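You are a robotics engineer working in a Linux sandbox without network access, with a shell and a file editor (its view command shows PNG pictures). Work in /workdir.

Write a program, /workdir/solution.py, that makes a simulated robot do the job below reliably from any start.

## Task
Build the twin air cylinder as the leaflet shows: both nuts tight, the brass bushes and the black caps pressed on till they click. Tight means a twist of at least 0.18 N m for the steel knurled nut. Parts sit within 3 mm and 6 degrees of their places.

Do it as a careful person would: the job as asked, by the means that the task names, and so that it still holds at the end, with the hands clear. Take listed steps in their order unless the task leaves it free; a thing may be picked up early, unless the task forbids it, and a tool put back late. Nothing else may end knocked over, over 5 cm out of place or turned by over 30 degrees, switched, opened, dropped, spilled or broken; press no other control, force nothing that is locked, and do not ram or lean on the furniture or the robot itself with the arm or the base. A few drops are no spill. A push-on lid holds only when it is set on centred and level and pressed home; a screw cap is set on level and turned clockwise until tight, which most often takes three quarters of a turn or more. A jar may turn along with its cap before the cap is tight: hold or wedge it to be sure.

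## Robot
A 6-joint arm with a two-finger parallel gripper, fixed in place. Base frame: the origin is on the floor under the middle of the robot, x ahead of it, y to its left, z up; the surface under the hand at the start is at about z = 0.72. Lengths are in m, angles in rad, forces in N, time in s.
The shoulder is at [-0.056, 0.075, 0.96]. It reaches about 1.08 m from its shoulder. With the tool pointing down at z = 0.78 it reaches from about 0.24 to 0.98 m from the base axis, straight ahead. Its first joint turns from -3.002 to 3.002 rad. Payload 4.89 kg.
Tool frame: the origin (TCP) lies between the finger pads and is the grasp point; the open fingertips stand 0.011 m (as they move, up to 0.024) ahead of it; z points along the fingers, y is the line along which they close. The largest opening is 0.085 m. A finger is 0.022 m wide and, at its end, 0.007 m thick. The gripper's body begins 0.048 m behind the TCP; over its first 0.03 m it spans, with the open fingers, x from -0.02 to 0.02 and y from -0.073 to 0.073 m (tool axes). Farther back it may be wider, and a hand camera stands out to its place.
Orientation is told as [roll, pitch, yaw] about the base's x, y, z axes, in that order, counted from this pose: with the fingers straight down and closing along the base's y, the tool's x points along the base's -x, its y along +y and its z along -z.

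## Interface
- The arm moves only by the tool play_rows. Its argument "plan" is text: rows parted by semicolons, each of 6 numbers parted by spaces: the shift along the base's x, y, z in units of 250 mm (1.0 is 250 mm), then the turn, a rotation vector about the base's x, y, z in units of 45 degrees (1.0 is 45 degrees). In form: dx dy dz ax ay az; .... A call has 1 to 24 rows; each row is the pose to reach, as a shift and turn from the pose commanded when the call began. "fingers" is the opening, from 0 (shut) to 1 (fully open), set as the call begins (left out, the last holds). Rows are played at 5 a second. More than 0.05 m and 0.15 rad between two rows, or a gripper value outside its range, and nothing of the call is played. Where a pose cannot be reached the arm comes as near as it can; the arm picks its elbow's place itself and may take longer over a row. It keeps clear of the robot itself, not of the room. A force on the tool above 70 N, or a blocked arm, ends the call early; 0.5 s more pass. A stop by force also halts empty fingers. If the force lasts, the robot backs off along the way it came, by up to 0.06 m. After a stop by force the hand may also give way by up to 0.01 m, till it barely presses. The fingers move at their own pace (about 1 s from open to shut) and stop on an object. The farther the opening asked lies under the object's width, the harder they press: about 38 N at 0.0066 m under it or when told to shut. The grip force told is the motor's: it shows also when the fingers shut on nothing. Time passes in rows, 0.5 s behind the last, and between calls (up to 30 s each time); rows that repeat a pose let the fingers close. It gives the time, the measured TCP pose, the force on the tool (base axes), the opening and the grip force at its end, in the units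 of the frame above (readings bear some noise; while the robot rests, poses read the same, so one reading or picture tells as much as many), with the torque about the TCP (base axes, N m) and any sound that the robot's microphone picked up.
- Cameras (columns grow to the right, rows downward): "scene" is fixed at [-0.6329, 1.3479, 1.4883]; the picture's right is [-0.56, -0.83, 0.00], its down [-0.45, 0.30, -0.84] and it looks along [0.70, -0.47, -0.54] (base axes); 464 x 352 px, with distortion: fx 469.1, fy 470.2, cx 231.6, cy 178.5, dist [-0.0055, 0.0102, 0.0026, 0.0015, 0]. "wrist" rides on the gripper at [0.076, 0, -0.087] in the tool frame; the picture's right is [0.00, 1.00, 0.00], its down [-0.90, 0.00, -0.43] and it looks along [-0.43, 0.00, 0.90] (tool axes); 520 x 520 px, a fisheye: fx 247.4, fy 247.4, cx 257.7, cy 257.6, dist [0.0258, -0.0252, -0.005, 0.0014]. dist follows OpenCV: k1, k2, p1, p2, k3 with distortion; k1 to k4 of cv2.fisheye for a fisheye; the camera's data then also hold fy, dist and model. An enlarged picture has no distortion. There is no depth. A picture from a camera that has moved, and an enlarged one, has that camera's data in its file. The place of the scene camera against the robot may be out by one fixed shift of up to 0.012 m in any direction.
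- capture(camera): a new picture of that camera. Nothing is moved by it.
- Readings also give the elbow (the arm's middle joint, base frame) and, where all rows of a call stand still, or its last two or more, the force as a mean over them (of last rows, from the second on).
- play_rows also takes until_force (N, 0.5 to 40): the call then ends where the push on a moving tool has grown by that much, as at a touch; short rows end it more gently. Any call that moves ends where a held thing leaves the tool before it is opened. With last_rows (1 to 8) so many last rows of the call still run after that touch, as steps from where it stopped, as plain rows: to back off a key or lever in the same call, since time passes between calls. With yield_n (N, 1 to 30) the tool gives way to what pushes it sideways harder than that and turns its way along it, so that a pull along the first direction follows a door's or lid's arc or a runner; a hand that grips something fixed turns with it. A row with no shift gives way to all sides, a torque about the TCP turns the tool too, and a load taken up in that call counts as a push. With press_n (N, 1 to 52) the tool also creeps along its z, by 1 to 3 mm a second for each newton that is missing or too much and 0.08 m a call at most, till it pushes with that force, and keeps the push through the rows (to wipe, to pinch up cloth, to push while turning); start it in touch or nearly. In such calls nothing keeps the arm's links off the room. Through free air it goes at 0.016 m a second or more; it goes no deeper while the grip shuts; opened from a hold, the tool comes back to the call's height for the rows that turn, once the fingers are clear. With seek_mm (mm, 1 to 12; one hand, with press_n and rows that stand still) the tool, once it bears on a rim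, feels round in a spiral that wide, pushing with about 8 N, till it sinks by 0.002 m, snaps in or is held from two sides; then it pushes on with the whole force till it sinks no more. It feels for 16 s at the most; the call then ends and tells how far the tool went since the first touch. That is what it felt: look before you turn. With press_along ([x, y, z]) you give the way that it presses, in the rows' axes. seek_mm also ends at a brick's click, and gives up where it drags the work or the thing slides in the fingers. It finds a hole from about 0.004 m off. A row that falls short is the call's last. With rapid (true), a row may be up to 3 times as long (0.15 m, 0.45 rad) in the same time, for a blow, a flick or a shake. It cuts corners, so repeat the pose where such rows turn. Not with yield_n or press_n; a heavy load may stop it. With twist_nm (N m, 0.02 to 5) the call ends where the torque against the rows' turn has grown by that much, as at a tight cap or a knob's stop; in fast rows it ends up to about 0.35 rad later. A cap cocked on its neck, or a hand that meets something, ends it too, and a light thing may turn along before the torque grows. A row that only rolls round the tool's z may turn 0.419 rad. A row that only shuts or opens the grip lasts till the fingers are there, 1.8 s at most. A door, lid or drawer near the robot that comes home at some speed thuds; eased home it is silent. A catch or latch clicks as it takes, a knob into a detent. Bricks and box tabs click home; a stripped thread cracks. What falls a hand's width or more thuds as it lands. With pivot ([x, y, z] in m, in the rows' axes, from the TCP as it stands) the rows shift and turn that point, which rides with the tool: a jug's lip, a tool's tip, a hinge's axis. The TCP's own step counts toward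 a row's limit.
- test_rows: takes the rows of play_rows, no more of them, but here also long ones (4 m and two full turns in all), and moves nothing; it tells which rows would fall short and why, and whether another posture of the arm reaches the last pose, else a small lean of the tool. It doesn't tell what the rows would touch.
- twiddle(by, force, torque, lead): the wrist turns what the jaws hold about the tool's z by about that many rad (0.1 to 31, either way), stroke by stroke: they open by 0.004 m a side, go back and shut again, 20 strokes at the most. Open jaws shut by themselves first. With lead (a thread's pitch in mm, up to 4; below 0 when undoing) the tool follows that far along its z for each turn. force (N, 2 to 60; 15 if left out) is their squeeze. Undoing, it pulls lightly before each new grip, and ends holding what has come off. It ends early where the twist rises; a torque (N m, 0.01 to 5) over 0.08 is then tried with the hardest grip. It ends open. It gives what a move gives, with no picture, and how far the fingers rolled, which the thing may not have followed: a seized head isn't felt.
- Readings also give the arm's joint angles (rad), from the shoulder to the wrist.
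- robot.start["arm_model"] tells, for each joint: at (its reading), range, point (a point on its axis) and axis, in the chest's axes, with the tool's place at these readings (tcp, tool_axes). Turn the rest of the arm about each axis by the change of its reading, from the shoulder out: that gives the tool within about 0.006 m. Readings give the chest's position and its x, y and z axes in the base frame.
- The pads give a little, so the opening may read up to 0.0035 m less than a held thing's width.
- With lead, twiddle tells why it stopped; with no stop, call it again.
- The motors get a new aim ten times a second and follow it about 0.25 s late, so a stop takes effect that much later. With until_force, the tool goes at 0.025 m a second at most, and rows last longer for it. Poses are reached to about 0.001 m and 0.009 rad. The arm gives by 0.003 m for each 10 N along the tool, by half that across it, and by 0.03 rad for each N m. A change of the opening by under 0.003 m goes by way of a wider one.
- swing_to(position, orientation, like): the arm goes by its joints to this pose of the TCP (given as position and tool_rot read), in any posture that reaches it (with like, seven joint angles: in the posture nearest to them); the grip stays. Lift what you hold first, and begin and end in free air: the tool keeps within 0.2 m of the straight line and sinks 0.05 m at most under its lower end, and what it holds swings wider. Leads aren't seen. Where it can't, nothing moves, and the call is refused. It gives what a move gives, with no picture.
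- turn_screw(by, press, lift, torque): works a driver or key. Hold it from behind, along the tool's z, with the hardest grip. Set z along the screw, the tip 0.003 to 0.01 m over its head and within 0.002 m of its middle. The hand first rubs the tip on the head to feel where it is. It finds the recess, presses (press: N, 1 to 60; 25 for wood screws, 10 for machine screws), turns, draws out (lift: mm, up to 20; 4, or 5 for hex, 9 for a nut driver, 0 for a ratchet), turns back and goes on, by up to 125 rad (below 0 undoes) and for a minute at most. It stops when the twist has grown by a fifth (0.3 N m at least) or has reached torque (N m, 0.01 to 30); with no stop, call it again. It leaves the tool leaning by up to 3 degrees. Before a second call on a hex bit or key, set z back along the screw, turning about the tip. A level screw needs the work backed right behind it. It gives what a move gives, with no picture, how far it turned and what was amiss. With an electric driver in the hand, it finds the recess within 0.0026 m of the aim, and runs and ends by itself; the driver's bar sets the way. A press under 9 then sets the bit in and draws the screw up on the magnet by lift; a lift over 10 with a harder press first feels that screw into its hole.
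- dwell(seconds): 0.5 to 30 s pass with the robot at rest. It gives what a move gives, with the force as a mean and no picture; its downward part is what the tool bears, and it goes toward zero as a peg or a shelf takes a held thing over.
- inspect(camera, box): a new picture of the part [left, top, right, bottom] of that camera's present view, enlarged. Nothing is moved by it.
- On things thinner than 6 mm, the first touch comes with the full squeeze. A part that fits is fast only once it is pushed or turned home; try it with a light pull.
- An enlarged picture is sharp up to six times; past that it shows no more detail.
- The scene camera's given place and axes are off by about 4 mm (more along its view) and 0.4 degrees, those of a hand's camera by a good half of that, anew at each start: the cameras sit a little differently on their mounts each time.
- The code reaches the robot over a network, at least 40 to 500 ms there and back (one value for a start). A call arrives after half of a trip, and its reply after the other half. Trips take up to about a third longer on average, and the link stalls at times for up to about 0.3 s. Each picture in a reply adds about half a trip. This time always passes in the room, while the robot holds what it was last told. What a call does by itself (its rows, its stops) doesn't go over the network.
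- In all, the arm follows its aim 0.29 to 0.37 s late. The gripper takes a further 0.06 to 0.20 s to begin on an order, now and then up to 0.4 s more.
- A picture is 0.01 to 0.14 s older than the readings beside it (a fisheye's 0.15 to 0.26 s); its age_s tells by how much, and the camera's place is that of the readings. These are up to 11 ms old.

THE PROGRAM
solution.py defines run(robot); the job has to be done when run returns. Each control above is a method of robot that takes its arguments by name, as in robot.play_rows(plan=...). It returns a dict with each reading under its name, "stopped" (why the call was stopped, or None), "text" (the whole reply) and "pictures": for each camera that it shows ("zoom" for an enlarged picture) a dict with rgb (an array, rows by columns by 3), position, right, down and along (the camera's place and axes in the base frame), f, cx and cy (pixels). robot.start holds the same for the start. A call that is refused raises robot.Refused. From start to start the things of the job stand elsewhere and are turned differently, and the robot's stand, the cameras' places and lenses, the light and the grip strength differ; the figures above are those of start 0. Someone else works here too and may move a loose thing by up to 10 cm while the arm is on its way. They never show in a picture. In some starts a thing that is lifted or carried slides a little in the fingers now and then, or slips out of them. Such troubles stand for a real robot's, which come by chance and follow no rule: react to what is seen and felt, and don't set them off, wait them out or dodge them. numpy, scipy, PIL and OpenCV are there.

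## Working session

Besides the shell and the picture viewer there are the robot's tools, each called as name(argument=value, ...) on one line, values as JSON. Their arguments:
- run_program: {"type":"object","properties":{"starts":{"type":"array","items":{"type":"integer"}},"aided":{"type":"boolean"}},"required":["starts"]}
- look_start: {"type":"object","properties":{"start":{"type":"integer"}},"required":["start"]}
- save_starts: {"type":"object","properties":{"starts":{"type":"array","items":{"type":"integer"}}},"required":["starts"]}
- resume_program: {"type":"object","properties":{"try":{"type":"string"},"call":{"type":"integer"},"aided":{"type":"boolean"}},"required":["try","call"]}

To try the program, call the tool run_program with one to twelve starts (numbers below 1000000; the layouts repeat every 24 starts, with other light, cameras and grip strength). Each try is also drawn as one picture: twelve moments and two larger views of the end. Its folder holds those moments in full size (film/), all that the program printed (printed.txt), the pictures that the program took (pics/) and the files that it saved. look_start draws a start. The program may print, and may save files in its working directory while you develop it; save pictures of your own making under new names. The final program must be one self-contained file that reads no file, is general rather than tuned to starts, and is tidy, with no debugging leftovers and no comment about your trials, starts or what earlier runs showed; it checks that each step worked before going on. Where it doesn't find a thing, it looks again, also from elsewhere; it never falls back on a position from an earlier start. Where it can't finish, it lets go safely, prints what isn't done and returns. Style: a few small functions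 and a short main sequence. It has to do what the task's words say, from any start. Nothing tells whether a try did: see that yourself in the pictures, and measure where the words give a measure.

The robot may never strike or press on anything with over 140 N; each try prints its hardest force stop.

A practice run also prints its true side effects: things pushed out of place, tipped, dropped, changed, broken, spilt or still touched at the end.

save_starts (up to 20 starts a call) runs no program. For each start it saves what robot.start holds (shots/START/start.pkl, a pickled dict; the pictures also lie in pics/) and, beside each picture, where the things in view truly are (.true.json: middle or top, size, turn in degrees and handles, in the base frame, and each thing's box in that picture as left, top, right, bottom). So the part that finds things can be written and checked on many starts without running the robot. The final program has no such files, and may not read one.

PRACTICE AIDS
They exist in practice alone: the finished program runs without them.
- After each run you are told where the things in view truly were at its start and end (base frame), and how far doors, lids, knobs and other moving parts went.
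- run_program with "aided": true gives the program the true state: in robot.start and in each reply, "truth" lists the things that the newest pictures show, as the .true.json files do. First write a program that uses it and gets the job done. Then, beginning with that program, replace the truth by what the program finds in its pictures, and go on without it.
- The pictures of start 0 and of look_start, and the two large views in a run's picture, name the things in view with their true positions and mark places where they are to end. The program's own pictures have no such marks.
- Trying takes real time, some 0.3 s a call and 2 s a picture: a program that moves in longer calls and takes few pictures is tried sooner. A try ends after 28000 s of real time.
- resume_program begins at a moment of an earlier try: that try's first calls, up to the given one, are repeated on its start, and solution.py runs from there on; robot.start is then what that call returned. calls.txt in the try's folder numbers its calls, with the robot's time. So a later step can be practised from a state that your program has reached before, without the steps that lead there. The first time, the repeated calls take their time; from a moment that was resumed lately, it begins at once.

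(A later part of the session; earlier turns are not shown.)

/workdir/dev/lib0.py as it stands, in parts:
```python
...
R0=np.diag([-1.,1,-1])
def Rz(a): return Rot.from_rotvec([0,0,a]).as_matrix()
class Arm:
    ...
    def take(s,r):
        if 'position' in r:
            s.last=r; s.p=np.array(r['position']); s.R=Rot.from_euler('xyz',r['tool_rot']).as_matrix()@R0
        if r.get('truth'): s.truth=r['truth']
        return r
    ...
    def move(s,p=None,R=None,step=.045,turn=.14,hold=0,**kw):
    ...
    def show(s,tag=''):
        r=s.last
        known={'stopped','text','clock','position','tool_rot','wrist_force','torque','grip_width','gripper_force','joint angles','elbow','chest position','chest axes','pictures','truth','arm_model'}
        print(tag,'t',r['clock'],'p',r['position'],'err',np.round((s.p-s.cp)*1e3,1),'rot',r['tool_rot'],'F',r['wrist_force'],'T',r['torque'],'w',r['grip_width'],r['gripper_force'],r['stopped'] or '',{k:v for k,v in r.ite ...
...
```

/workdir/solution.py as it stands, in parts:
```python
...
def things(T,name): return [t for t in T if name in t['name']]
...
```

View /workdir/dev/m.png

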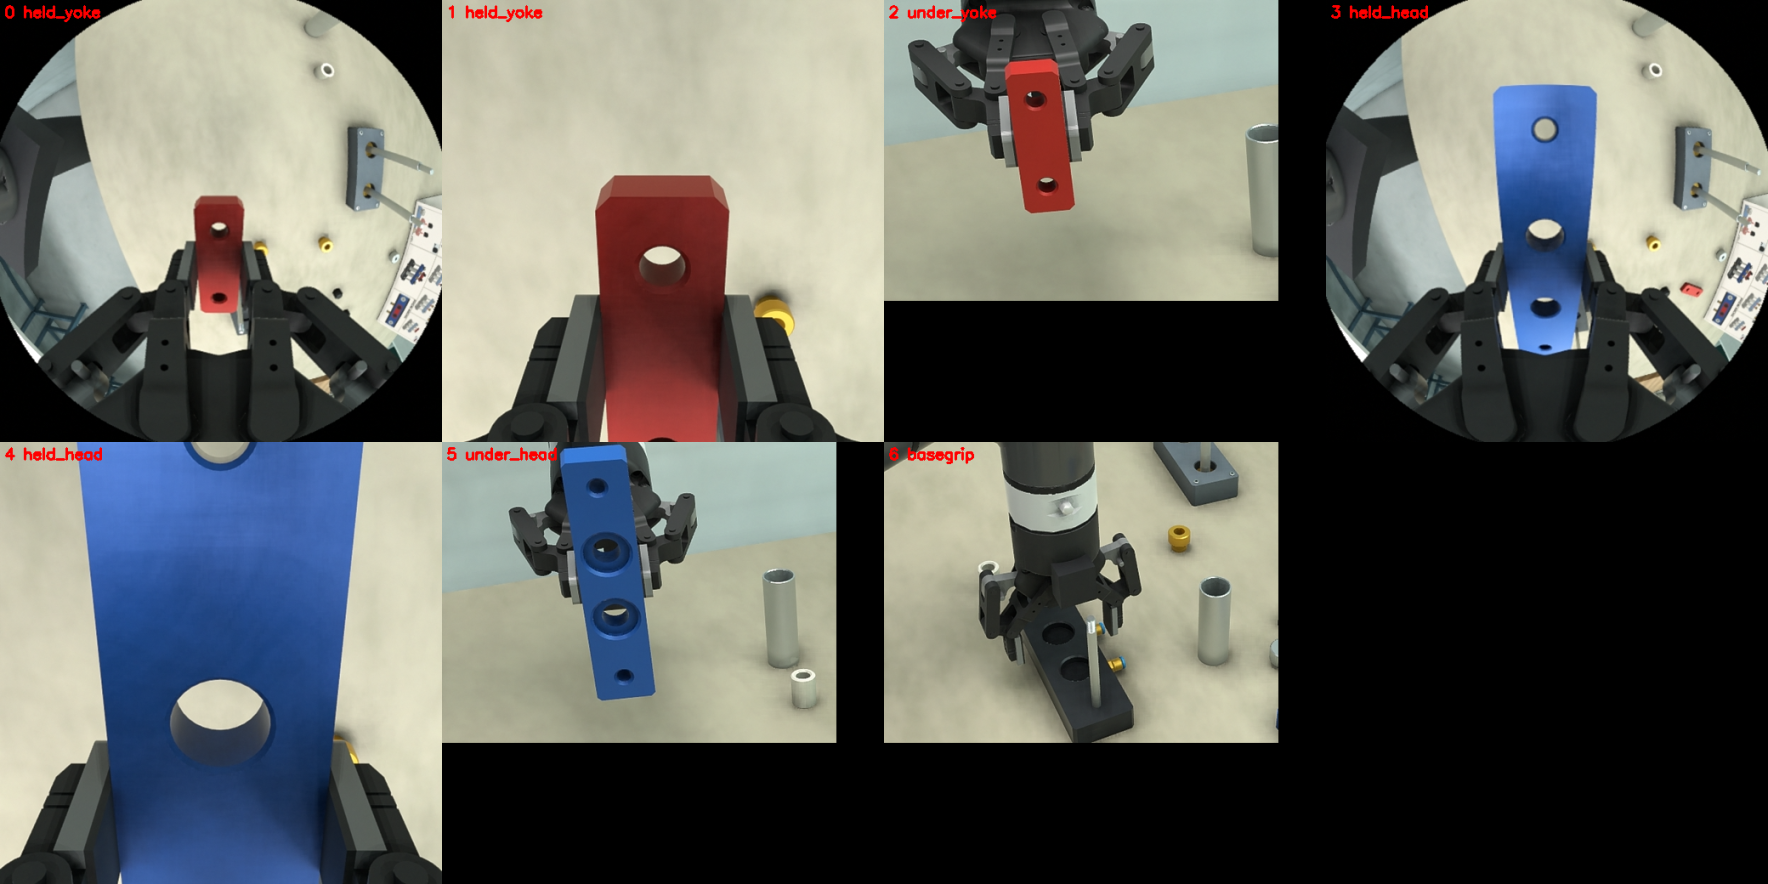

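```bash
cd /workdir; cat dev/lib0.py - > solution.py <<'E'
def run(robot):
    a=Arm(robot); T=robot.start['truth']
    def e(tag=''): print(tag,np.round((a.p-a.cp)*1e3,1),np.round(Rot.from_matrix(a.R@a.cR.T).as_rotvec()*1e3),end=' | ')
    def swing(p,yy):
        t=a.last['clock']; r=a.take(robot.swing_to(position=list(p),orientation=[0,0,yy],like=a.last['joint angles'])); a.cp=np.array(p); a.cR=Rz(yy)@R0; e('swing %.1f'%(r['clock']-t)); return r
    for tgt,yy in (([.7,-.15,.9],1),([.8,0,.93],-1),([.5,.25,.9],0)):
        tgt=np.array(tgt); a.move(tgt+[.002,.001,0],Rz(yy)@R0); r=swing(tgt,yy)
        for i in range(4): a.move(a.cp-[0,0,.004]); e()
        print('\n slow',end='')
        for i in range(4): a.move(a.cp-[0,0,.004],step=.0005); e()
        print('\n hold',end='')
        for i in range(4): a.move(a.cp-[0,0,.004],hold=6); e()
        print()
    print(r['text'][-200:])
    c=np.array([.6221,.0292,0]); yy=np.radians(49)
    a.move([c[0],c[1],.93],Rz(yy)@R0,fingers=.040/.085); swing([c[0],c[1],.9],yy); a.move([c[0],c[1],.7605],step=.007,until_force=5); a.show('in')
    a.move(fingers=0); a.show(' grip'); a.move(a.cp+[0,0,.01],step=.002,until_force=30); a.move(hold=4); a.show(' up')
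    a.move(a.cp+[0,-.08,0],step=.01);a.move(hold=4); a.show(' moved')
    a.move(a.cp-[0,0,.015],step=.002,until_force=12); a.show('set'); a.move(a.cp+[.02,0,0],step=.002,until_force=25); a.show('drag'); a.move(fingers=.04/.085); a.move([a.cp[0],a.cp[1],.95]); 
E
```

```text
(no output)
```

run_program(starts=[6], aided=true)

```text
start 6: the program ran to its end; ended at 110 s after 54 calls; force stops 0; side effects: none; picture: runs/007_start6/film.png
truly, at the start (base frame, m): cylinder base middle [0.628, 0.036, 0.785], turned 139.0 degrees; blue cylinder head middle [0.92, 0.009, 0.73], turned -33.0 degrees; red yoke middle [0.879, 0.218, 0.726], turned 12.0 degrees; cylinder barrel middle [0.385, 0.509, 0.765], turned 103.0 degrees; piston rod middle [0.576, 0.414, 0.803], turned -45.0 degrees; white stop sleeve middle [0.439, 0.449, 0.735], turned -130.0 degrees; cylinder barrel middle [0.743, 0.101, 0.765], turned -117.0 degrees; piston rod middle [0.626, 0.364, 0.803], turned -45.0 degrees; white stop sleeve middle [0.491, 0.096, 0.735], turned 88.0 degrees; steel knurled nut middle [0.81, 0.12, 0.73], turned 129.0 degrees; brass guide bush middle [0.646, 0.24, 0.732], turned 149.0 degrees; black buffer cap middle [0.798, 0.173, 0.729], turned -155.0 degrees; steel knurled nut middle [0.854, 0.333, 0.73], turned 117.0 degrees; brass guide bush middle [0.55, 0.161, 0.732], turned 20.0 degrees; black buffer cap middle [0.902, 0.139, 0.729], turned 94.0 degrees
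truly, at the end (base frame, m): cylinder base middle [0.648, -0.044, 0.785], turned 139.0 degrees; blue cylinder head middle [0.92, 0.009, 0.73], turned -33.0 degrees; red yoke middle [0.879, 0.218, 0.726], turned 12.0 degrees; cylinder barrel middle [0.385, 0.509, 0.765], turned 103.0 degrees; piston rod middle [0.576, 0.414, 0.803], turned -45.0 degrees; white stop sleeve middle [0.439, 0.449, 0.735], turned -130.0 degrees; cylinder barrel middle [0.743, 0.101, 0.765], turned -117.0 degrees; piston rod middle [0.626, 0.364, 0.803], turned -45.0 degrees; white stop sleeve middle [0.491, 0.096, 0.735], turned 88.0 degrees; steel knurled nut middle [0.81, 0.12, 0.73], turned 129.0 degrees; brass guide bush middle [0.646, 0.24, 0.732], turned 149.0 degrees; black buffer cap middle [0.798, 0.173, 0.729], turned -155.0 degrees; steel knurled nut middle [0.854, 0.333, 0.73], turned 117.0 degrees; brass guide bush middle [0.55, 0.161, 0.732], turned 20.0 degrees; black buffer cap middle [0.902, 0.139, 0.729], turned 94.0 degrees
 -0.2 -0.4] [-2. -6.  2.] |  [-0.1 -0.3 -0.5] [-2. -6.  2.] | 
 hold [-1.  -0.3  0.6] [-2. -6.  2.] |  [ 0.  -0.1  1.5] [-2. -6.  2.] |  [0.1 0.1 0.5] [-2. -6.  2.] |  [-0.4 -1.1  0.6] [-2. -6.  2.] | 
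swing 1.0 [0.2 0.3 0.4] [0. 0. 0.] |  [ 0.1  0.4 -1.1] [0. 2. 0.] |  [ 0.4  0.4 -0.1] [0. 2. 0.] |  [-0.7 -0.1  0. ] [0. 2. 0.] |  [0.2 0.5 0.8] [-2.  2.  0.] | 
 slow [0.2 0.4 0.3] [0. 2. 0.] |  [ 0.4 -0.7 -0.1] [0. 2. 0.] |  [0.  0.2 0.8] [0. 2. 0.] |  [ 0.7 -0.2  0.1] [0. 2. 0.] | 
 hold [-0.2 -1.  -0.1] [0. 2. 0.] |  [-0.1 -0.6 -0.3] [0. 2. 0.] |  [-0.1 -0.6 -0.2] [0. 2. 0.] |  [ 0.8 -0.2  0. ] [0. 2. 0.] | 
1
joint angles: [0.25, 0.178, 0.0, 2.039, 2.215, 1.571, 0.248]
elbow: [0.1312, 0.0239, 1.3767]
chest position: [0.0001, -0.0001, 0.9599]
chest axes: [[1.0, 0.0, 0.0], [0.0, 1.0, 0.0], [0.0, 0.0, 1.0]]
swing 1.0 [-0.3  0.2  0.1] [-0. -4. -0.] | in t 92.3 p [0.6222, 0.0297, 0.7605] err [0.1 0.5 0. ] rot [-0.003, -0.002, 0.855] F [0.1, 0.7, 0.6] T [-0.01, 0.01, -0.02] w 0.0406 0.0  {"joints allow a turn about the tool's z of": [4.014, -1.92]}
 grip t 93.6 p [0.6223, 0.0289, 0.7608] err [ 0.2 -0.3  0.3] rot [-0.003, 0.0, 0.86] F [0.7, -0.7, 0.7] T [-0.24, -0.24, 0.08] w 0.0294 35.8  {'mean force': [-0.23, -0.98, 0.15], "joints allow a turn about the tool's z of": [4.014, -1.92]}
 up t 97.3 p [0.6221, 0.0283, 0.7635] err [ 0.  -0.9 -7. ] rot [-0.002, 0.0, 0.855] F [0.0, 0.8, -20.7] T [-0.04, 0.02, -0.01] w 0.0294 35.8  {'mean force': [-0.08, 0.04, -20.58], "joints allow a turn about the tool's z of": [4.014, -1.92]}
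 moved t 101.4 p [0.6202, -0.0513, 0.7697] err [-1.9 -0.5 -0.8] rot [-0.002, -0.002, 0.855] F [0.4, 1.1, -20.4] T [0.02, 0.0, -0.02] w 0.0294 35.7  {'mean force': [-0.06, -0.21, -20.55], "joints allow a turn about the tool's z of": [4.189, -1.745]}
set t 103.9 p [0.6216, -0.0509, 0.761] err [0. 0. 0.] rot [-0.002, -0.002, 0.855] F [0.4, 1.0, -18.1] T [0.08, 0.18, -0.01] w 0.0294 36.0 stopped in row 8: the force on the tool changed by as much as was asked; the commanded pose now lies on the row's line, as far along as the tool got {"joints allow a turn about the tool's z of": [4.189, -1.745], 'stopped in row 8': "the force on the tool changed by as much as was asked; the commanded pose now lies on the row's line, as far along as the tool got"}
drag t 106.8 p [0.6424, -0.0505, 0.7617] err [0.8 0.4 0.7] rot [-0.002, 0.0, 0.855] F [0.2, -0.5, -20.8] T [0.01, 0.0, -0.01] w 0.0294 35.6  {"joints allow a turn about the tool's z of": [4.189, -1.745]}
```

```bash
cd /workdir/dev; head -9 ../runs/007_start6/printed.txt | tr -s ' ' | sed 's/\. / /g; s/\.\]/]/g; s/\[ /[/g'
```

```text
swing 1.8 [-0.5 0.4 0.5] [2 -1 3] | [-0.2 0.3 0.2] [2 -1 3] | [-0.2 0.2 0.5] [2 -1 3] | [0 -0.8 0.9] [2 -1 3] | [-0.9 0.3 0.1] [2 -1 3] | 
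 slow [-0.5 -0.9 -0.7] [2 -1 3] | [0.2 0.7 0.6] [2 -1 3] | [0.2 -0.5 0.4] [2 -1 3] | [-0.7 -0.6 0.1] [2 -1 3] | 
 hold [0.2 -0.2 -1 ] [2 -1 3] | [0.3 0.2 -0.8] [2 -1 3] | [-0.7 -0.4 -0.8] [2 -1 3] | [-0.9 -0.5 -0.7] [2 -1 3] | 
swing 1.0 [0 -0.3 0.3] [-2 -6 2] | [0.1 -0.3 -0.1] [-2 -6 2] | [0.9 0.2 0.1] [-2 -6 2] | [0.8 -0 -0.2] [-2 -6 2] | [0.4 1.1 -0.4] [-3 -4 2] | 
 slow [1.2 -0.6 0.7] [-2 -6 2] | [-0.2 0.3 0 ] [-2 -6 2] | [0.4 -0.2 -0.4] [-2 -6 2] | [-0.1 -0.3 -0.5] [-2 -6 2] | 
 hold [-1 -0.3 0.6] [-2 -6 2] | [0 -0.1 1.5] [-2 -6 2] | [0.1 0.1 0.5] [-2 -6 2] | [-0.4 -1.1 0.6] [-2 -6 2] | 
swing 1.0 [0.2 0.3 0.4] [0 0 0] | [0.1 0.4 -1.1] [0 2 0] | [0.4 0.4 -0.1] [0 2 0] | [-0.7 -0.1 0 ] [0 2 0] | [0.2 0.5 0.8] [-2 2 0] | 
 slow [0.2 0.4 0.3] [0 2 0] | [0.4 -0.7 -0.1] [0 2 0] | [0 0.2 0.8] [0 2 0] | [0.7 -0.2 0.1] [0 2 0] | 
 hold [-0.2 -1 -0.1] [0 2 0] | [-0.1 -0.6 -0.3] [0 2 0] | [-0.1 -0.6 -0.2] [0 2 0] | [0.8 -0.2 0 ] [0 2 0] | 
```

```bash
mkdir -p /workdir/src; cd /workdir/src; cat > a_shapes.py <<'E'
"""Builds the twin air cylinder. Lengths are in mm; poses are 4x4 matrices in the base frame."""
from dataclasses import dataclass
from itertools import product

import cv2
import numpy as np
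from numpy.linalg import inv, norm
from scipy.spatial.transform import Rotation


# ---------------------------------------------------------------- geometry

UP = np.array([0.0, 0.0, 1.0])
DOWNWARD = np.diag([-1.0, 1.0, -1.0, 1.0])


class Trouble(Exception):
    """A step did not work."""


def frame(place=(0, 0, 0), turn=(0, 0, 0)):
    pose = np.eye(4)
    pose[:3, :3] = cv2.Rodrigues(np.array(turn, float))[0]
    pose[:3, 3] = place
    return pose


def spin(angle):
    return frame(turn=angle * UP)


def raised(pose, height):
    return frame(height * UP) @ pose


def apply(pose, points):
    return np.asarray(points, float) @ pose[:3, :3].T + pose[:3, 3]


def turn_between(first, second):
    return Rotation.from_matrix(second[:3, :3] @ first[:3, :3].T).as_rotvec()


def heading(pose):
    return np.arctan2(pose[1, 0] - pose[0, 1], pose[0, 0] + pose[1, 1])


def slant(pose):
    """The angle between the pose's z axis and the upward direction."""
    return np.arccos(np.clip(pose[2, 2], -1, 1))


def apart(first, second):
    return norm(first[:2, 3] - second[:2, 3])


def unit(vectors):
    return vectors / np.maximum(norm(vectors, axis=-1, keepdims=True), 1e-9)


def wrapped(angle):
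    return (angle + np.pi) % (2 * np.pi) - np.pi


def spaced(start, end, step):
    return np.linspace(start, end, 1 + int(np.ceil(norm(np.subtract(end, start)) / step)))


def ring(x, radius, z, count):
    angle = np.linspace(0, 2 * np.pi, count, endpoint=False)
    outward = np.c_[np.cos(angle), np.sin(angle), np.zeros(count)]
    return radius * outward + (x, 0, z), np.cross(UP, outward)


def line(start, end):
    points = spaced(start, end, 2.5)
    return points, np.tile(unit(np.subtract(end, start)), (len(points), 1))


class Shape:
    """A solid of boxes (low corner, high corner), and of posts and holes (x, [(radius, z), ...])."""

    def __init__(self, boxes=(), posts=(), holes=()):
        self.boxes = [np.sort(np.array(box, float), axis=0) for box in boxes]
        self.posts = [(x, np.array(profile, float)) for x, profile in posts]
        self.holes = [(x, np.array(profile, float)) for x, profile in holes]

    def gap(self, points):
        """About how far the points are outside the solid, with its holes filled."""
        x, y, z = np.moveaxis(points, -1, 0)
        gaps = []
        for low, high in self.boxes:
            beyond = np.maximum(low - points, points - high)
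            gaps.append(norm(np.maximum(beyond, 0), axis=-1) + np.minimum(beyond.max(-1), 0))
        for middle, profile in self.posts:
            radius, height = profile.T
            sideways = np.hypot(x - middle, y) - np.interp(z, height, radius)
            gaps.append(np.maximum(sideways, np.maximum(height[0] - z, z - height[-1])))
        return np.min(gaps, axis=0)

    def hides(self, points, eye):
        """Which of the points the solid hides from the eye."""
        steps = np.r_[0.3, 0.7, 1.2, 2:30:1.5, 30:240:4]
        steps = np.minimum(steps, norm(eye - points, axis=1)[:, None] - 30)
        rays = points[:, None] + unit(eye - points)[:, None] * steps[..., None]
        solid = self.gap(rays) < -0.01
        for middle, profile in self.holes:
            bore = np.interp(rays[..., 2], profile[:, 1], profile[:, 0], 0, 0)
            solid &= np.hypot(rays[..., 0] - middle, rays[..., 1]) >= bore
        return solid.any(1)

    def edges(self, eye):
        """Points on the edges and outlines that the eye sees, with their directions."""
        found = [ring(x, radius, z, int(24 + 2 * radius))
                 for x, profile in self.posts + self.holes for radius, z in profile]
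        for x, profile in self.posts:
            for ((radius, low), (next_radius, high)), side in product(zip(profile, profile[1:]), (-1, 1)):
                away = np.hypot(eye[0] - x, eye[1])
                if radius == next_radius and away > radius:
                    angle = np.arctan2(eye[1], eye[0] - x) + side * np.arccos(radius / away)
                    foot = np.array([x + radius * np.cos(angle), radius * np.sin(angle), 0])
                    found.append(line(foot + low * UP, foot + high * UP))
        for low, high in self.boxes:
            for side, z in product((low, high), (low[2], high[2])):
                found.append(line((low[0] + 4, side[1], z), (high[0] - 4, side[1], z)))
                found.append(line((side[0], low[1] + 4, z), (side[0], high[1] - 4, z)))
        points, directions = (np.vstack(column) for column in zip(*found))
        seen = ~self.hides(points, eye)
        return points[seen], directions[seen]

    def skin(self, step=6):
        """Points all over the solid, to keep clear of."""
        points = [list(product(*(spaced(a, b, step) for a, b in box.T))) for box in self.boxes]
        for x, profile in self.posts:
            radius, height = profile.T
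            points += [ring(x, np.interp(z, height, radius), z, 12)[0]
                       for z in np.r_[height, spaced(height[0], height[-1], 2 * step)]]
        points = np.vstack(points)
        return points[self.gap(points) > -0.5]


def slab(length, width, height):
    return [((-length / 2, -width / 2, 0), (length / 2, width / 2, height))]


def pair(x, profile):
    return [(-x, profile), (x, profile)]


def fingertip(opening):
    """How far the fingertips stand ahead of the TCP."""
    return np.interp(opening, (0, 21, 35, 45, 55, 70, 85), (24, 24, 23, 21.7, 19.8, 16.2, 11))


def hand_shape(opening):
    """The gripper with its camera, in the tool frame."""
    half, tip = opening / 2, fingertip(opening)
    boxes = [((-20, -70, -95), (20, 70, -48)), ((-40, -40, -200), (40, 40, -72)),
             ((-62, -18, -120), (-38, 18, -70)), ((38, -17, -130), (104, 17, -82))]
    for side in (-1, 1):
        for width, thickness, back, front in ((11, 8, 38, 0), (8, 15, 38, 4), (20, 24, 60, 32),
                                              (15, 38, 72, 36), (15, 48, 72, 50)):
            boxes.append(((-width, side * half, tip - back), (width, side * (half + thickness), tip - front)))
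    return Shape(boxes)


# ---------------------------------------------------------------- the parts

BORE, TIE, RACK_HOLE = 26, 76, 35       # distances of these axes from the middle of base and rack

SHAPES = {
    "base": Shape(slab(190, 58, 24), pair(TIE, [(4, 24), (4, 129), (3, 130)]),
                  pair(BORE, [(15.3, 16), (15.3, 22.5), (16.8, 24)])),
    "rack": Shape(slab(140, 60, 30), holes=pair(RACK_HOLE, [(13, 5), (13, 29), (14, 30)])),
    "head": Shape(slab(190, 42, 20), holes=pair(BORE, [(9.2, 4), (9.2, 19.2), (10, 20)])
                  + pair(TIE, [(4.5, 1.5), (4.5, 19.2), (5.3, 20)])),
    "yoke": Shape(slab(84, 26, 12), holes=pair(BORE, [(5.8, 0), (4.6, 1.2), (4.6, 10.8), (5.8, 12)])),
    "barrel": Shape(posts=[(0, [(14.5, 0), (15, 0.5), (15, 89.5), (14.5, 90)])],
                    holes=[(0, [(13.8, 0), (13, 0.8), (13, 89.2), (13.8, 90)])]),
    "rod": Shape(posts=[(0, [(11.6, 0), (12.6, 1), (12.6, 15), (11.6, 16), (6, 16.01), (6, 133.5),
                             (5.5, 134), (4, 134.01), (4, 155), (3, 156)])]),
    "sleeve": Shape(posts=[(0, [(9.8, 0), (11, 1.2), (11, 28.8), (9.8, 30)])],
                    holes=[(0, [(8, 0), (6.5, 1.5), (6.5, 28.5), (8, 30)])]),
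    "nut": Shape(posts=[(0, [(10, 0), (10, 5), (13.4, 5.01), (13.4, 19), (12.4, 20)])],
                 holes=[(0, [(5.6, 0), (4.4, 1.2), (4.4, 20)])]),
    "bush": Shape(posts=[(0, [(8, 0), (9, 1), (9, 12), (12.5, 12.01), (12.5, 23), (11.5, 24)])],
                  holes=[(0, [(7.6, 0), (6.4, 1.2), (6.4, 24)])]),
    "cap": Shape(posts=[(0, [(11, 0), (11, 15), (8, 19)])], holes=[(0, [(5.4, 0), (4.2, 1.2), (4.2, 10)])]),
    "leaflet": Shape(slab(420, 322, 2)),
}
SKINS = {kind: shape.skin(12 if kind == "leaflet" else 6) for kind, shape in SHAPES.items()}


@dataclass(eq=False)
class Thing:
    kind: str
    pose: np.ndarray
    fitted: bool = False

    @property
    def shape(self):
        return SHAPES[self.kind]

    @property
    def height(self):
        return SKINS[self.kind][:, 2].max()

    @property
    def middle(self):
        return apply(self.pose, self.height / 2 * UP)

    @property
    def skin(self):
        return apply(self.pose, SKINS[self.kind])

    @property
    def round(self):
        return not self.shape.boxes


E
cat > b_vision.py <<'E'
# ---------------------------------------------------------------- pictures

def camera_pose(picture):
    axes = np.array([picture["right"], picture["down"], picture["along"]]).T
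    return frame(1000 * np.array(picture["position"]), Rotation.from_matrix(axes).as_rotvec())


def sample(image, pixels):
    """The image's values at the pixels (an array of rows of points), 0 outside it."""
    return cv2.remap(image, np.clip(pixels, -9, 9999).astype(np.float32), None, cv2.INTER_LINEAR)


def edge_field(image):
    """Each pixel's edge direction as a doubled angle: length 1 on an edge, near 0 on a plain face."""
    dx, dy = (cv2.Scharr(image, cv2.CV_32F, *order, scale=1 / 32) for order in ((1, 0), (0, 1)))
    power = (dx * dx + dy * dy).sum(2)
    grain = max(1.0, 9 * np.percentile(power[power > 1e-4], 35)) if power.max() > 1e-4 else 1.0
    return np.dstack([(dx * dx - dy * dy).sum(2), 2 * (dx * dy).sum(2)]) / (power + grain)[..., None], grain


def doubled(normals):
    return np.stack([normals[..., 0] ** 2 - normals[..., 1] ** 2, 2 * normals[..., 0] * normals[..., 1]], -1)


class View:
    """A picture with its camera's pose and the solids (shape, pose) of the hand that may hide things."""

    def __init__(self, picture, pose, screens=()):
        self.picture, self.pose, self.screens = picture, pose, list(screens)
        self.rgb = np.asarray(picture["rgb"], np.float32)
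        self.size = np.array(self.rgb.shape[1::-1])
        self.image = cv2.GaussianBlur(16 * np.sqrt(self.rgb + 10), (0, 0), 0.8)
        self.field, grain = edge_field(self.image)
        self.grain = np.sqrt(grain)

    def project(self, points):
        return project(self.picture, apply(inv(self.pose), points))

    def scale(self, point):
        """Pixels for each mm at that point."""
        return norm(self.project(point + self.pose[:3, 0]) - self.project(point))

    def shows(self, points):
        pixels = self.project(points)
        inside = ((pixels > 3) & (pixels < self.size - 4)).all(-1)
        return inside & (unit(points - self.pose[:3, 3]) @ self.pose[:3, 2] > 0.52)

    def edges(self, thing, others=()):
        """The thing's edge points and directions, in its own frame, that this view should show."""
        eye = self.pose[:3, 3]
        points, directions = thing.shape.edges(apply(inv(thing.pose), eye))
        placed = apply(thing.pose, points)
        seen = self.shows(placed)
        for shape, pose in self.screens + [(other.shape, other.pose) for other in others if other is not thing]:
            if seen.any():
                seen[seen] = ~shape.hides(apply(inv(pose), placed[seen]), apply(inv(pose), eye))
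        return points[seen], directions[seen]

    def trace(self, points, directions):
        """The pixels of edge points and the normals of their edges."""
        pixels = self.project(points)
        return pixels, unit(self.project(points + 0.1 * directions) - pixels)[..., ::-1] * (1, -1)

    def nearest_edges(self, pixels, normals, span):
        """How far along each normal a true edge lies, and how much to trust it (0 for none)."""
        steps = np.arange(-np.ceil(span) - 1, np.ceil(span) + 1.1, 0.5)
        across = pixels[:, None] + normals[:, None] * steps[:, None]
        along = (normals[:, ::-1] * (1, -1))[:, None]
        profile = sum(sample(self.image, across + k * along) for k in (-1.5, 0, 1.5)) / 3
        slope = norm(profile[:, 2:] - profile[:, :-2], axis=2)
        before, here, after = slope[:, :-2], slope[:, 1:-1], slope[:, 2:]
        aligned = (sample(self.field, across[:, 2:-2]) * doubled(normals)[:, None]).sum(2) > 0.4
        merit = ((here > before) & (here >= after) & aligned) * np.sqrt(here) * np.exp(-2 * (steps[2:-2] / span) ** 2)
        best = np.arange(len(pixels)), merit.argmax(1)
        bend = np.minimum(before[best] - 2 * here[best] + after[best], -1e-6)
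        offsets = steps[2:-2][best[1]] + np.clip(0.25 * (before[best] - after[best]) / bend, -0.3, 0.3)
        return offsets, (merit[best] > 0) * np.minimum(here[best] / (5 * self.grain), 1)


def project(lens, points):
    """The pixels of points given in the camera's frame."""
    flat = points[..., :2] / np.maximum(points[..., 2:], 1.0)
    radius = np.maximum(norm(flat, axis=-1, keepdims=True), 1e-9)
    if lens.get("model") == "fisheye":
        angle = np.arctan(radius)
        flat = flat * angle * np.polyval([*lens["dist"][::-1], 1], angle ** 2) / radius
    elif "dist" in lens:
        flat = flat * (1 + lens["dist"][0] * radius ** 2 + lens["dist"][1] * radius ** 4)
    return flat * (lens["f"], lens.get("fy", lens["f"])) + (lens["cx"], lens["cy"])


def nudge(twist, pivot=(0, 0, 0)):
    """A shift (first three numbers) and a turn (last three) about the pivot."""
    return frame(np.add(pivot, twist[:3]), twist[3:]) @ frame(np.negative(pivot))


def edge_equations(view, pose, edges, span, movers):
    """Linear equations for small twists, in the movers' frames, that bring model edges onto true ones."""
    points, directions = apply(pose, edges[0]), edges[1] @ pose[:3, :3].T
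    pixels, normals = view.trace(points, directions)
    reach = max(2.0, span * view.scale(points.mean(0)))
    offsets, trust = view.nearest_edges(pixels, normals, reach)
    slopes = [((view.project(apply(mover @ nudge(twist) @ inv(mover), points)) - pixels) * normals).sum(1) / 1e-4
              for mover in movers for twist in 1e-4 * np.eye(6)]
    return np.transpose(slopes), offsets, trust, np.full(len(points), reach / 4)


def solve(equations, give, so_far=0):
    """Robust least squares; give tells how far each unknown may stray from where it began."""
    slopes, offsets, trust, tolerance = (np.concatenate(column) for column in zip(*equations))
    slopes, change = slopes * give, np.zeros(len(give))
    for softness in (4, 2, 1, 1, 1):
        weight = trust / (1 + ((offsets - slopes @ change) / (softness * tolerance)) ** 2) / (2 * tolerance) ** 2
        change = np.linalg.solve((slopes.T * weight) @ slopes + np.eye(len(give)),
                                 (slopes.T * weight) @ offsets - so_far / np.maximum(give, 1e-9))
    return change * give, np.mean((trust > 0) & (abs(offsets - slopes @ change) < 2 * tolerance))


def snap(thing, view, slack, others=(), pivot=(0, 0, 0)):
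    """Moves the thing to the best of a grid of poses, within the slack for each of six directions."""
    points, directions = view.edges(thing, others)
    if len(points) < 20:
        return
    points, directions = (column[::1 + len(column) // 200] for column in (points, directions))
    lever = np.r_[1, 1, 1, [np.percentile(norm(points - pivot, axis=1), 80)] * 3]
    scale = view.scale(apply(thing.pose, points.mean(0)))
    step = max(0.6, 1.2 / scale)
    while np.prod(2 * np.ceil(slack * lever / step) + 1) > 3000:
        step *= 1.15
    grid = [np.linspace(-most, most, 2 * int(np.ceil(most * arm / step)) + 1) for most, arm in zip(slack, lever)]
    poses = thing.pose @ np.array([nudge(twist, pivot) for twist in product(*grid)])
    turns = poses[:, :3, :3].transpose(0, 2, 1)
    pixels, normals = view.trace(points @ turns + poses[:, None, :3, 3], directions @ turns)
    field = cv2.GaussianBlur(view.field, (0, 0), 0.45 * step * scale)
    thing.pose = poses[(sample(field, pixels) * doubled(normals)).sum((1, 2)).argmax()]


def fit(thing, views, give, others=(), pivot=(0, 0, 0), spans=(1.5, 0.8, 0.4, 0.3)):
    """Refines the thing's pose on the pictures' edges; returns the share of its edges that are there."""
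    shown = [(view, view.edges(thing, others)) for view in views]
    shown = [(view, edges) for view, edges in shown if len(edges[0]) >= 20]
    total, share = np.zeros(6), 0.0
    for span in spans if shown else ():
        mover = thing.pose @ frame(pivot)
        twist, share = solve([edge_equations(view, thing.pose, edges, span, [mover]) for view, edges in shown],
                             np.array(give, float), total)
        thing.pose, total = thing.pose @ nudge(twist, pivot), total + twist
    return share


def fit_mount(thing, views):
    """Refines a standing thing's pose together with the camera's; returns the camera's correction."""
    correction, give = np.eye(4), np.array([5, 5, 5, 0, 0, 0.05, 3, 3, 3, 0.01, 0.01, 0.01])
    for span in (6, 4, 3, 2, 1.2, 0.8, 0.5, 0.4):
        twists, share = solve([edge_equations(view, thing.pose, view.edges(thing), span, [thing.pose, view.pose])
                               for view in views], give)
        thing.pose, correction = thing.pose @ nudge(twists[:6]), correction @ inv(nudge(twists[6:]))
        for view in views:
            view.pose = view.pose @ inv(nudge(twists[6:]))
    return correction, share


E
cat > c_arm.py <<'E'
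# ---------------------------------------------------------------- the arm

class Linkage:
    """The arm's links, to tell beforehand whether a pose is reached and where the links then are."""

    def __init__(self, start):
        model = start["arm_model"]
        point, axis = 1000 * np.array(model["point"]), np.array(model["axis"])
        self.shoulder = 1000 * np.array(start["chest position"]) + point[0]
        self.upper = norm(np.cross(point[3] - point[1], axis[1]))
        self.fore = norm(np.cross(point[4] - point[3], axis[1]))
        self.side = (point[5] - point[0]) @ axis[1]
        self.wrist = abs((point[6] - point[5]) @ axis[5])
        self.hand = (1000 * np.array(model["tcp"]) - point[5]) @ axis[6]

    def solve(self, pose):
        """The reach to spare, the first and last joints' angles and the links as (end, end, radius)."""
        centre = pose[:3, 3] - self.hand * pose[:3, 2]
        x, y, _ = centre - self.shoulder
        pan = np.arctan2(y, x) - np.arcsin(min(1, self.side / np.hypot(x, y)))
        ahead, left = spin(pan)[:3, :2].T
        link = unit(np.cross(pose[:3, 2], left))
        roll = np.arctan2(pose[:3, 1] @ link, -pose[:3, 0] @ link)
        wrist = centre - self.wrist * link - self.side * left
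        span = wrist - self.shoulder
        bend = (self.upper ** 2 + span @ span - self.fore ** 2) / (2 * self.upper * norm(span))
        rise = np.arctan2(span[2], span @ ahead) + np.arccos(np.clip(bend, -1, 1))
        elbow = self.shoulder + self.upper * (np.cos(rise) * ahead + np.sin(rise) * UP)
        aside = self.side * left
        links = [(self.shoulder + aside, elbow + aside, 54), (elbow + aside, elbow, 66), (elbow, wrist, 44),
                 (wrist - 15 * left, wrist + aside, 46), (wrist + aside - 20 * link, centre, 46),
                 (centre - 20 * pose[:3, 2], centre + 90 * pose[:3, 2], 46)]
        return min(self.upper + self.fore - norm(span), span @ ahead - 150), pan, roll, links

    def reaches(self, pose, spare=3):
        margin, _, roll, _ = self.solve(pose)
        return margin > spare and abs(roll) < 2.95

    def outward(self, place):
        return unit((place - self.shoulder) * (1, 1, 0))

    def between(self, start, end):
        """Poses along the straight way, turning the way that the last joint allows."""
        ends = []
        for pose in (start, end):
            _, pan, roll, _ = self.solve(pose)
            yaw = pan - roll + wrapped(heading(pose @ DOWNWARD) - pan + roll)
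            ends.append(np.r_[pose[:3, 3], turn_between(spin(yaw) @ DOWNWARD, pose), yaw])
        change = ends[1] - ends[0]
        count = int(max(norm(change[:3]) / 40, (norm(change[3:6]) + abs(change[6])) / 0.14)) + 1
        return [frame(row[:3], row[3:6]) @ spin(row[6]) @ DOWNWARD for row in np.linspace(*ends, count + 1)[1:]]


class Arm:
    """The robot's controls. It keeps the measured pose and the commanded one (the aim)."""

    def __init__(self, robot):
        self.robot, self.links = robot, Linkage(robot.start)
        self.lens = robot.start["pictures"]["wrist"]
        self.clicks = 0
        self.note(robot.start)
        self.aim = self.pose
        self.mount = inv(self.pose) @ camera_pose(self.lens)
        self.told_axes = self.mount[:3, :3]

    def note(self, reply):
        self.reply = reply
        turn = Rotation.from_euler("xyz", reply["tool_rot"]).as_rotvec()
        self.pose = frame(1000 * np.array(reply["position"]), turn) @ DOWNWARD
        self.opening = 1000 * reply["grip_width"]
        self.force = np.array(reply.get("mean force", reply["wrist_force"]))
        self.clicks += "click" in reply["text"]
        return reply

    def play(self, poses, opening=None, **options):
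        """Moves through the poses; returns why it stopped early, or None."""
        if opening is not None:
            options["fingers"] = float(np.clip(opening / 85, 0, 1))
        for first in range(0, len(poses), 20):
            batch = poses[first:first + 20]
            rows = [np.r_[(pose - self.aim)[:3, 3] / 250, turn_between(self.aim, pose) / (np.pi / 4)] for pose in batch]
            plan = "; ".join(" ".join(f"{number:.6f}" for number in row) for row in rows)
            stopped = self.note(self.robot.play_rows(plan=plan, **options))["stopped"]
            self.aim = self.aim_after(batch[-1], stopped or "", options)
            if stopped:
                return stopped
        return None

    def aim_after(self, goal, stopped, options):
        if "row's line" in stopped and norm(turn_between(self.aim, goal)) < 1e-4:
            way = unit((goal - self.aim)[:3, 3])
            return frame(way * (way @ (self.pose - self.aim)[:3, 3])) @ self.aim
        if stopped or "press_n" in options or "yield_n" in options or norm((goal - self.pose)[:3, 3]) > 12:
            return self.pose
        return goal

    def move(self, pose, **options):
        return self.play(self.links.between(self.aim, pose), **options)

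    def shift(self, offset, step=20, **options):
        return self.play([frame(part) @ self.aim for part in spaced(np.zeros(3), offset, step)[1:]], **options)

    def settle(self, pose):
        """Takes up a pose that is close by, whatever the aim was before."""
        angles = Rotation.from_matrix((pose @ DOWNWARD)[:3, :3]).as_euler("xyz")
        self.note(self.robot.swing_to(position=(pose[:3, 3] / 1000).tolist(), orientation=angles.tolist(),
                                      like=self.reply["joint angles"]))
        self.aim = self.pose if self.reply["stopped"] else pose

    def grip(self, opening):
        return self.play([self.aim], opening)

    def press(self, force, rows, **options):
        return self.play([self.aim] * rows, press_n=force, press_along=[0, 0, -1], **options)

    def look(self, points=None, margin=6):
        """A picture of the hand's camera, enlarged around the points if some are given."""
        if points is None:
            picture = self.robot.capture(camera="wrist")["pictures"]["wrist"]
        else:
            pixels = project(self.lens, apply(inv(self.pose @ self.mount), points))
            size = min(self.lens["rgb"].shape[:2])
            half = np.clip(np.ptp(pixels, axis=0).max() / 2 + margin, size / 12, size / 3)
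            middle = np.clip((pixels.min(0) + pixels.max(0)) / 2, half, size - half)
            box = np.r_[middle - half, middle + half].round().tolist()
            picture = self.robot.inspect(camera="wrist", box=box)["pictures"]["zoom"]
        self.pose = self.pose.copy()
        self.pose[:3, :3] = camera_pose(picture)[:3, :3] @ self.told_axes.T
        return View(picture, self.pose @ self.mount, [(hand_shape(self.opening + 1), self.pose)])


E
cat > ../dev/dbg.py <<'E'

# ======== dev hooks
import pickle, time, sys, os
np.set_printoptions(precision=2,suppress=True,linewidth=200)
_N=[0]; _CALLS=[0]
def _overlay(tag,things,view,others=()):
    im=cv2.resize(np.ascontiguousarray(view.picture['rgb'][...,::-1]),None,fx=1.5,fy=1.5,interpolation=cv2.INTER_CUBIC)
    for t in things:
        P=view.edges(t,others)[0]
        if len(P):
            for u in view.project(apply(t.pose,P)): cv2.circle(im,tuple(np.int32((u*1.5+.25)*8)),8,(0,0,255) if t.kind!='yoke' else (0,255,0),-1,cv2.LINE_AA,3)
    _N[0]+=1; cv2.putText(im,'%d %s'%(_N[0],tag),(5,25),0,.8,(255,0,255),2)
    cv2.imwrite('f%03d.jpg'%_N[0],im,[1,85])
def _p(pose): return '%s tilt %s yaw %.2f'%(pose[:3,3],(pose[:2,2]*1000).round(0),np.degrees(heading(pose)))
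_KNOWN={'stopped','text','clock','position','tool_rot','wrist_force','torque','grip_width','gripper_force','joint angles','elbow','chest position','chest axes','pictures','truth','arm_model','mean force',"joints allow a turn about the tool's z of",'stops so far'}
def _show(arm,tag):
    r=arm.reply
    print('  ',tag,'#%d t%.0f'%(_CALLS[0],r['clock']),arm.pose[:3,3],r['tool_rot'],'F',arm.force,'T',r['torque'],'w%.1f'%arm.opening,{k:v for k,v in r.items() if k not in _KNOWN} or '')
class _Proxy:
    def __init__(s,r): s._r=r; s.start=r.start; s.Refused=r.Refused; s.truth=r.start.get('truth')
    def __getattr__(s,n):
        f=getattr(s._r,n)
        def g(**k):
            _CALLS[0]+=1; r=f(**k)
            if r.get('truth') and r.get('pictures'): s.truth=r['truth']
            return r
        return g
def _truth(T):
    out=[]
    for t in T:
        k=t['name'].split()[-1]; y=np.radians(t['yaw'])
        if k in SHAPES and k!='leaflet': out.append(Thing(k,frame(np.r_[t['centre'][:2],t['foot_top_z'][0]]*1000,y*UP)@frame((0,9*(k=='base'),0))))
    return out
E
cat > ../dev/e1.py <<'E'
def run(robot):
    robot=_Proxy(robot); arm=Arm(robot); T=_truth(robot.start['truth']); get=lambda k:[t for t in T if t.kind==k]
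    base=get('base')[0]; views=[]
    def tool(p,yaw,lean=0): return frame(p,yaw*UP)@frame(turn=(0,lean,0))@DOWNWARD
    def hop(pose,h=1080,**k):
        a=arm.aim.copy(); a[2,3]=h; b=pose.copy(); b[2,3]=h
        arm.play(arm.links.between(arm.aim,a)+arm.links.between(a,b)+arm.links.between(b,pose)+[pose],**k)
    for yaw,h,lean in((-1.9,160,0),(-.3,240,.3),(1.2,160,0),(2.2,170,-.3)):
        arm.play(arm.links.between(arm.aim,tool(base.pose[:3,3],yaw,lean)@frame((0,0,-h-30*abs(lean)/.3)))); views.append(arm.look(base.skin))
    c,s=fit_mount(base,views); arm.mount=arm.mount@c; print('mount',c[:3,3],turn_between(np.eye(4),c)*1e3,s,_p(base.pose))
    for v in views: _overlay('cal',[base],v)
    for v in views: b=Thing('base',base.pose); print(fit(b,[v],(3,3,3,0,0,.05)),_p(b.pose))
    table=base.pose[2,3]; by=wrapped(2*heading(base.pose))/2; built=[base]
    def pick(t,gz,w,yaw):
        t.pose=frame(np.r_[t.pose[:2,3],table+5*(t.kind=='rod')],yaw*UP); G=frame(gz*UP)@DOWNWARD
        hop(raised(t.pose@G,t.height-gz+45),950,opening=w+16); v=arm.look(t.skin,12)
        snap(t,v,np.array((6,6,0,0,0,0 if t.round else .05))); s=fit(t,[v],(3,3,0,0,0,0 if t.round else .05)); print(t.kind,'seen',s,_p(t.pose)); _overlay('pick',[t],v)
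        arm.settle(raised(t.pose@G,t.height-gz+35)); arm.shift(-(t.height-gz+35)*UP,5,until_force=6); arm.grip(0); _show(arm,'grip')
        held=inv(arm.pose)@t.pose; print('   expect',_p(DOWNWARD@held)); arm.shift(35*UP,6); return held
    def inhand(t,held,gz,extra=()):
        t.pose=arm.pose@held; v=arm.look(np.vstack([t.skin,*extra])); t.pose=arm.pose@held
        s=fit(t,[v],(3,1,3,.02,.1,0 if t.round else .02),pivot=(gz-12)*UP); held=inv(arm.pose)@t.pose; print('   held',s,_p(DOWNWARD@held)); return held,v
    def align(goal,held):
        arm.move(goal@inv(held)); arm.settle(arm.aim)
        for i in range(14):
            e=(arm.pose@held-goal)[:3,3]
            if norm(e[:2])<.3: break
            p=arm.aim.copy(); p[:3,3]=goal[:3,3]-arm.pose[:3,:3]@held[:3,3]+(.8*UP if i%2==0 else 0); arm.play([p])
        print('   aligned',i,e,turn_between(goal,arm.pose@held)*1e3)
    def rel(held,seat): return (arm.pose@held-seat)[:3,3]
    for kind,gz,w,seatz,entry in(('barrel',88,30,16,24),('rod',132,12,16,106),('sleeve',44,22,32,172)):
        for i,t in enumerate(get(kind)):
            held=pick(t,gz,w,.8 if kind=='rod' else .5 if kind=='barrel' and i==0 else -.8)
            seat=frame(apply(base.pose,((2*i-1)*BORE,0,seatz)),by*UP)
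            if kind=='sleeve': seat=seat@spin(np.pi/4)
            hop(raised(seat,entry-seatz+35)@inv(held))
            if kind=='barrel': held,v=inhand(t,held,gz); _overlay('held',[t,base],v,[t])
            else:
                host=get('barrel' if kind=='rod' else 'rod')[i]; top=host.skin[host.skin[:,2]>host.skin[:,2].max()-25]
                held,v=inhand(t,held,gz,[top]); snap(host,v,np.array([0,0,0,.03,.03,0]),built+[t]); s=fit(host,[v],(.3,.3,0,.02,.02,0),built+[t]); tip=apply(host.pose,host.height*UP); print('   host',s,tip-seat[:3,3],_p(host.pose)); seat[:2,3]=tip[:2]; _overlay('held',[t,host],v,built+[t])
            align(raised(seat,entry-seatz+3),held)
            if kind=='sleeve':
                arm.shift(-15*UP,3,until_force=4); arm.shift(-15*UP,3,until_force=4); _show(arm,'in'); arm.shift(-48*UP,4,until_force=4);  _show(arm,'in'); print('   rel',rel(held,seat))
            else:
                for k in range(3 if kind=='barrel' else 5):
                    arm.press(6,3 if kind=='barrel' else 10,**({'yield_n':2} if i else {})); _show(arm,'press'); print('   rel',rel(held,seat))
            arm.grip(w+10); _show(arm,'open'); arm.shift((40 if kind!='sleeve' else 80)*UP,10); _show(arm,'up'); t.pose=frame(apply(base.pose,((2*i-1)*BORE,0,seatz))); built.append(t)
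    v=arm.look(np.vstack([t.skin for t in built])); _overlay('end',built,v,built); print([(t['name'],t['centre'],t['tilt']) for t in robot.truth])
    pickle.dump(dict(start={k:v for k,v in robot.start.items()},mount=arm.mount,T=[(t.kind,t.pose,t in built) for t in T],n=_CALLS[0]),open('state.pkl','wb'))
E
cd ..; cat src/a_shapes.py src/b_vision.py src/c_arm.py dev/dbg.py dev/e1.py > solution.py; python3 -c "import solution"
```

```text
(no output)
```

run_program(starts=[6], aided=true)

```text
start 6: the program ran to its end; ended at 257 s after 165 calls; force stops 0; side effects: none; picture: runs/008_start6/film.png
truly, at the start (base frame, m): cylinder base middle [0.628, 0.036, 0.785], turned 139.0 degrees; blue cylinder head middle [0.92, 0.009, 0.73], turned -33.0 degrees; red yoke middle [0.879, 0.218, 0.726], turned 12.0 degrees; cylinder barrel middle [0.385, 0.509, 0.765], turned 103.0 degrees; piston rod middle [0.576, 0.414, 0.803], turned -45.0 degrees; white stop sleeve middle [0.439, 0.449, 0.735], turned -130.0 degrees; cylinder barrel middle [0.743, 0.101, 0.765], turned -117.0 degrees; piston rod middle [0.626, 0.364, 0.803], turned -45.0 degrees; white stop sleeve middle [0.491, 0.096, 0.735], turned 88.0 degrees; steel knurled nut middle [0.81, 0.12, 0.73], turned 129.0 degrees; brass guide bush middle [0.646, 0.24, 0.732], turned 149.0 degrees; black buffer cap middle [0.798, 0.173, 0.729], turned -155.0 degrees; steel knurled nut middle [0.854, 0.333, 0.73], turned 117.0 degrees; brass guide bush middle [0.55, 0.161, 0.732], turned 20.0 degrees; black buffer cap middle [0.902, 0.139, 0.729], turned 94.0 degrees
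truly, at the end (base frame, m): cylinder base middle [0.628, 0.036, 0.785], turned 139.0 degrees; blue cylinder head middle [0.92, 0.009, 0.73], turned -33.0 degrees; red yoke middle [0.879, 0.218, 0.726], turned 12.0 degrees; cylinder barrel middle [0.642, 0.011, 0.781], turned 34.0 degrees; piston rod middle [0.642, 0.011, 0.814], turned -131.0 degrees; cylinder barrel middle [0.603, 0.045, 0.781], turned -112.0 degrees; piston rod middle [0.603, 0.045, 0.814], turned -131.0 degrees; white stop sleeve middle [0.603, 0.045, 0.765], turned 143.0 degrees; steel knurled nut middle [0.81, 0.12, 0.73], turned 129.0 degrees; brass guide bush middle [0.646, 0.24, 0.732], turned 149.0 degrees; black buffer cap middle [0.798, 0.173, 0.729], turned -155.0 degrees; steel knurled nut middle [0.854, 0.333, 0.73], turned 117.0 degrees; brass guide bush middle [0.55, 0.161, 0.732], turned 20.0 degrees; black buffer cap middle [0.902, 0.139, 0.729], turned 94.0 degrees
 [438.39 448.84 719.89] tilt [0. 0.] yaw -45.84
   grip #112 t184 [438.5 448.7 763.8] [0.0, 0.0, -0.803] F [ 0.11 -0.09 -0.11] T [-0.01, 0.01, 0.01] w21.4 
   expect [ -0.18   0.02 -43.91] tilt [0. 0.] yaw 0.17
   held 0.8356807511737089 [ -0.24  -0.05 -43.66] tilt [-1.  1.] yaw 0.17
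   host 0.9157303370786517 [  0.06  -0.44 140.  ] [642.04  11.06 735.89] tilt [ 0. -0.] yaw 0.00
   aligned 12 [-0.03 -0.29  0.25] [ 1.19  1.56 -0.62]
   in #132 t210 [642.2  11.1 907.7] [0.002, 0.0, 0.077] F [-1.5 -0.1 -0.3] T [0.01, -0.03, 0.02] w21.4 
   in #133 t213 [641.5  11.6 860.2] [0.002, 0.002, 0.077] F [ 0.7  0.  -0.9] T [-0.01, -0.03, 0.03] w21.4 
   rel [-0.93  0.61 64.65]
   open #134 t214 [641.5  11.6 860.3] [0.002, 0.0, 0.077] F [ 0.03 -0.26  0.  ] T [0.01, -0.04, -0.02] w31.3 
   up #135 t216 [642.5  12.1 940.6] [0.0, 0.0, 0.077] F [-0.9 -0.4  0.1] T [0.0, -0.02, -0.07] w31.3 
sleeve seen 0.9389671361502347 [490.69  96.58 719.89] tilt [0. 0.] yaw -45.84
   grip #140 t224 [491.8  95.5 765. ] [0.002, -0.002, -0.799] F [0.08 0.08 0.31] T [0.0, 0.04, 0.02] w21.1 
   expect [ -1.64  -0.14 -45.11] tilt [2. 2.] yaw -0.06
   held 0.8356807511737089 [ -1.43   0.07 -44.88] tilt [ 1. -4.] yaw -0.06
   host 0.8932584269662921 [  0.4   -0.45 140.  ] [602.48  44.71 735.89] tilt [ 2. -0.] yaw 0.00
   aligned 13 [-1.52  1.26  0.93] [-3.68  3.05 -2.64]
   in #161 t250 [604.5  45.2 909.7] [-0.007, 0.002, 0.079] F [ 0.5 -0.5 -0.2] T [0.02, 0.02, -0.02] w21.1 
   in #162 t253 [604.9  45.3 861.6] [-0.007, 0.002, 0.079] F [-0.1 -0.8  0. ] T [0.0, 0.0, 0.01] w21.1 
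   rel [ 0.58  0.26 64.83]
   open #163 t255 [604.9  45.3 861.6] [-0.007, 0.002, 0.079] F [ 0.09 -0.04  0.14] T [0.0, 0.02, 0.0] w32.5 
   up #164 t257 [603.8  44.5 942.4] [-0.007, 0.002, 0.079] F [ 0.2 -0.8  0.4] T [-0.01, 0.0, 0.0] w32.5 
[('cylinder base', [0.628, 0.036, 0.785], 0), ('blue cylinder head', [0.92, 0.009, 0.73], 0), ('red yoke', [0.879, 0.218, 0.726], 0), ('cylinder barrel', [0.642, 0.011, 0.781], 0), ('piston rod', [0.642, 0.011, 0.814], 0), ('white stop sleeve', [0.642, 0.011, 0.765], 0), ('cylinder barrel', [0.603, 0.045, 0.781], 0), ('piston rod', [0.603, 0.045, 0.814], 0), ('white stop sleeve', [0.603, 0.045, 0.765], 0), ('steel knurled nut', [0.81, 0.12, 0.73], 0), ('brass guide bush', [0.646, 0.24, 0.732], 0), ('black buffer cap', [0.798, 0.173, 0.729], 0), ('steel knurled nut', [0.854, 0.333, 0.73], 0), ('brass guide bush', [0.55, 0.161, 0.732], 0), ('black buffer cap', [0.902, 0.139, 0.729], 0)]
```

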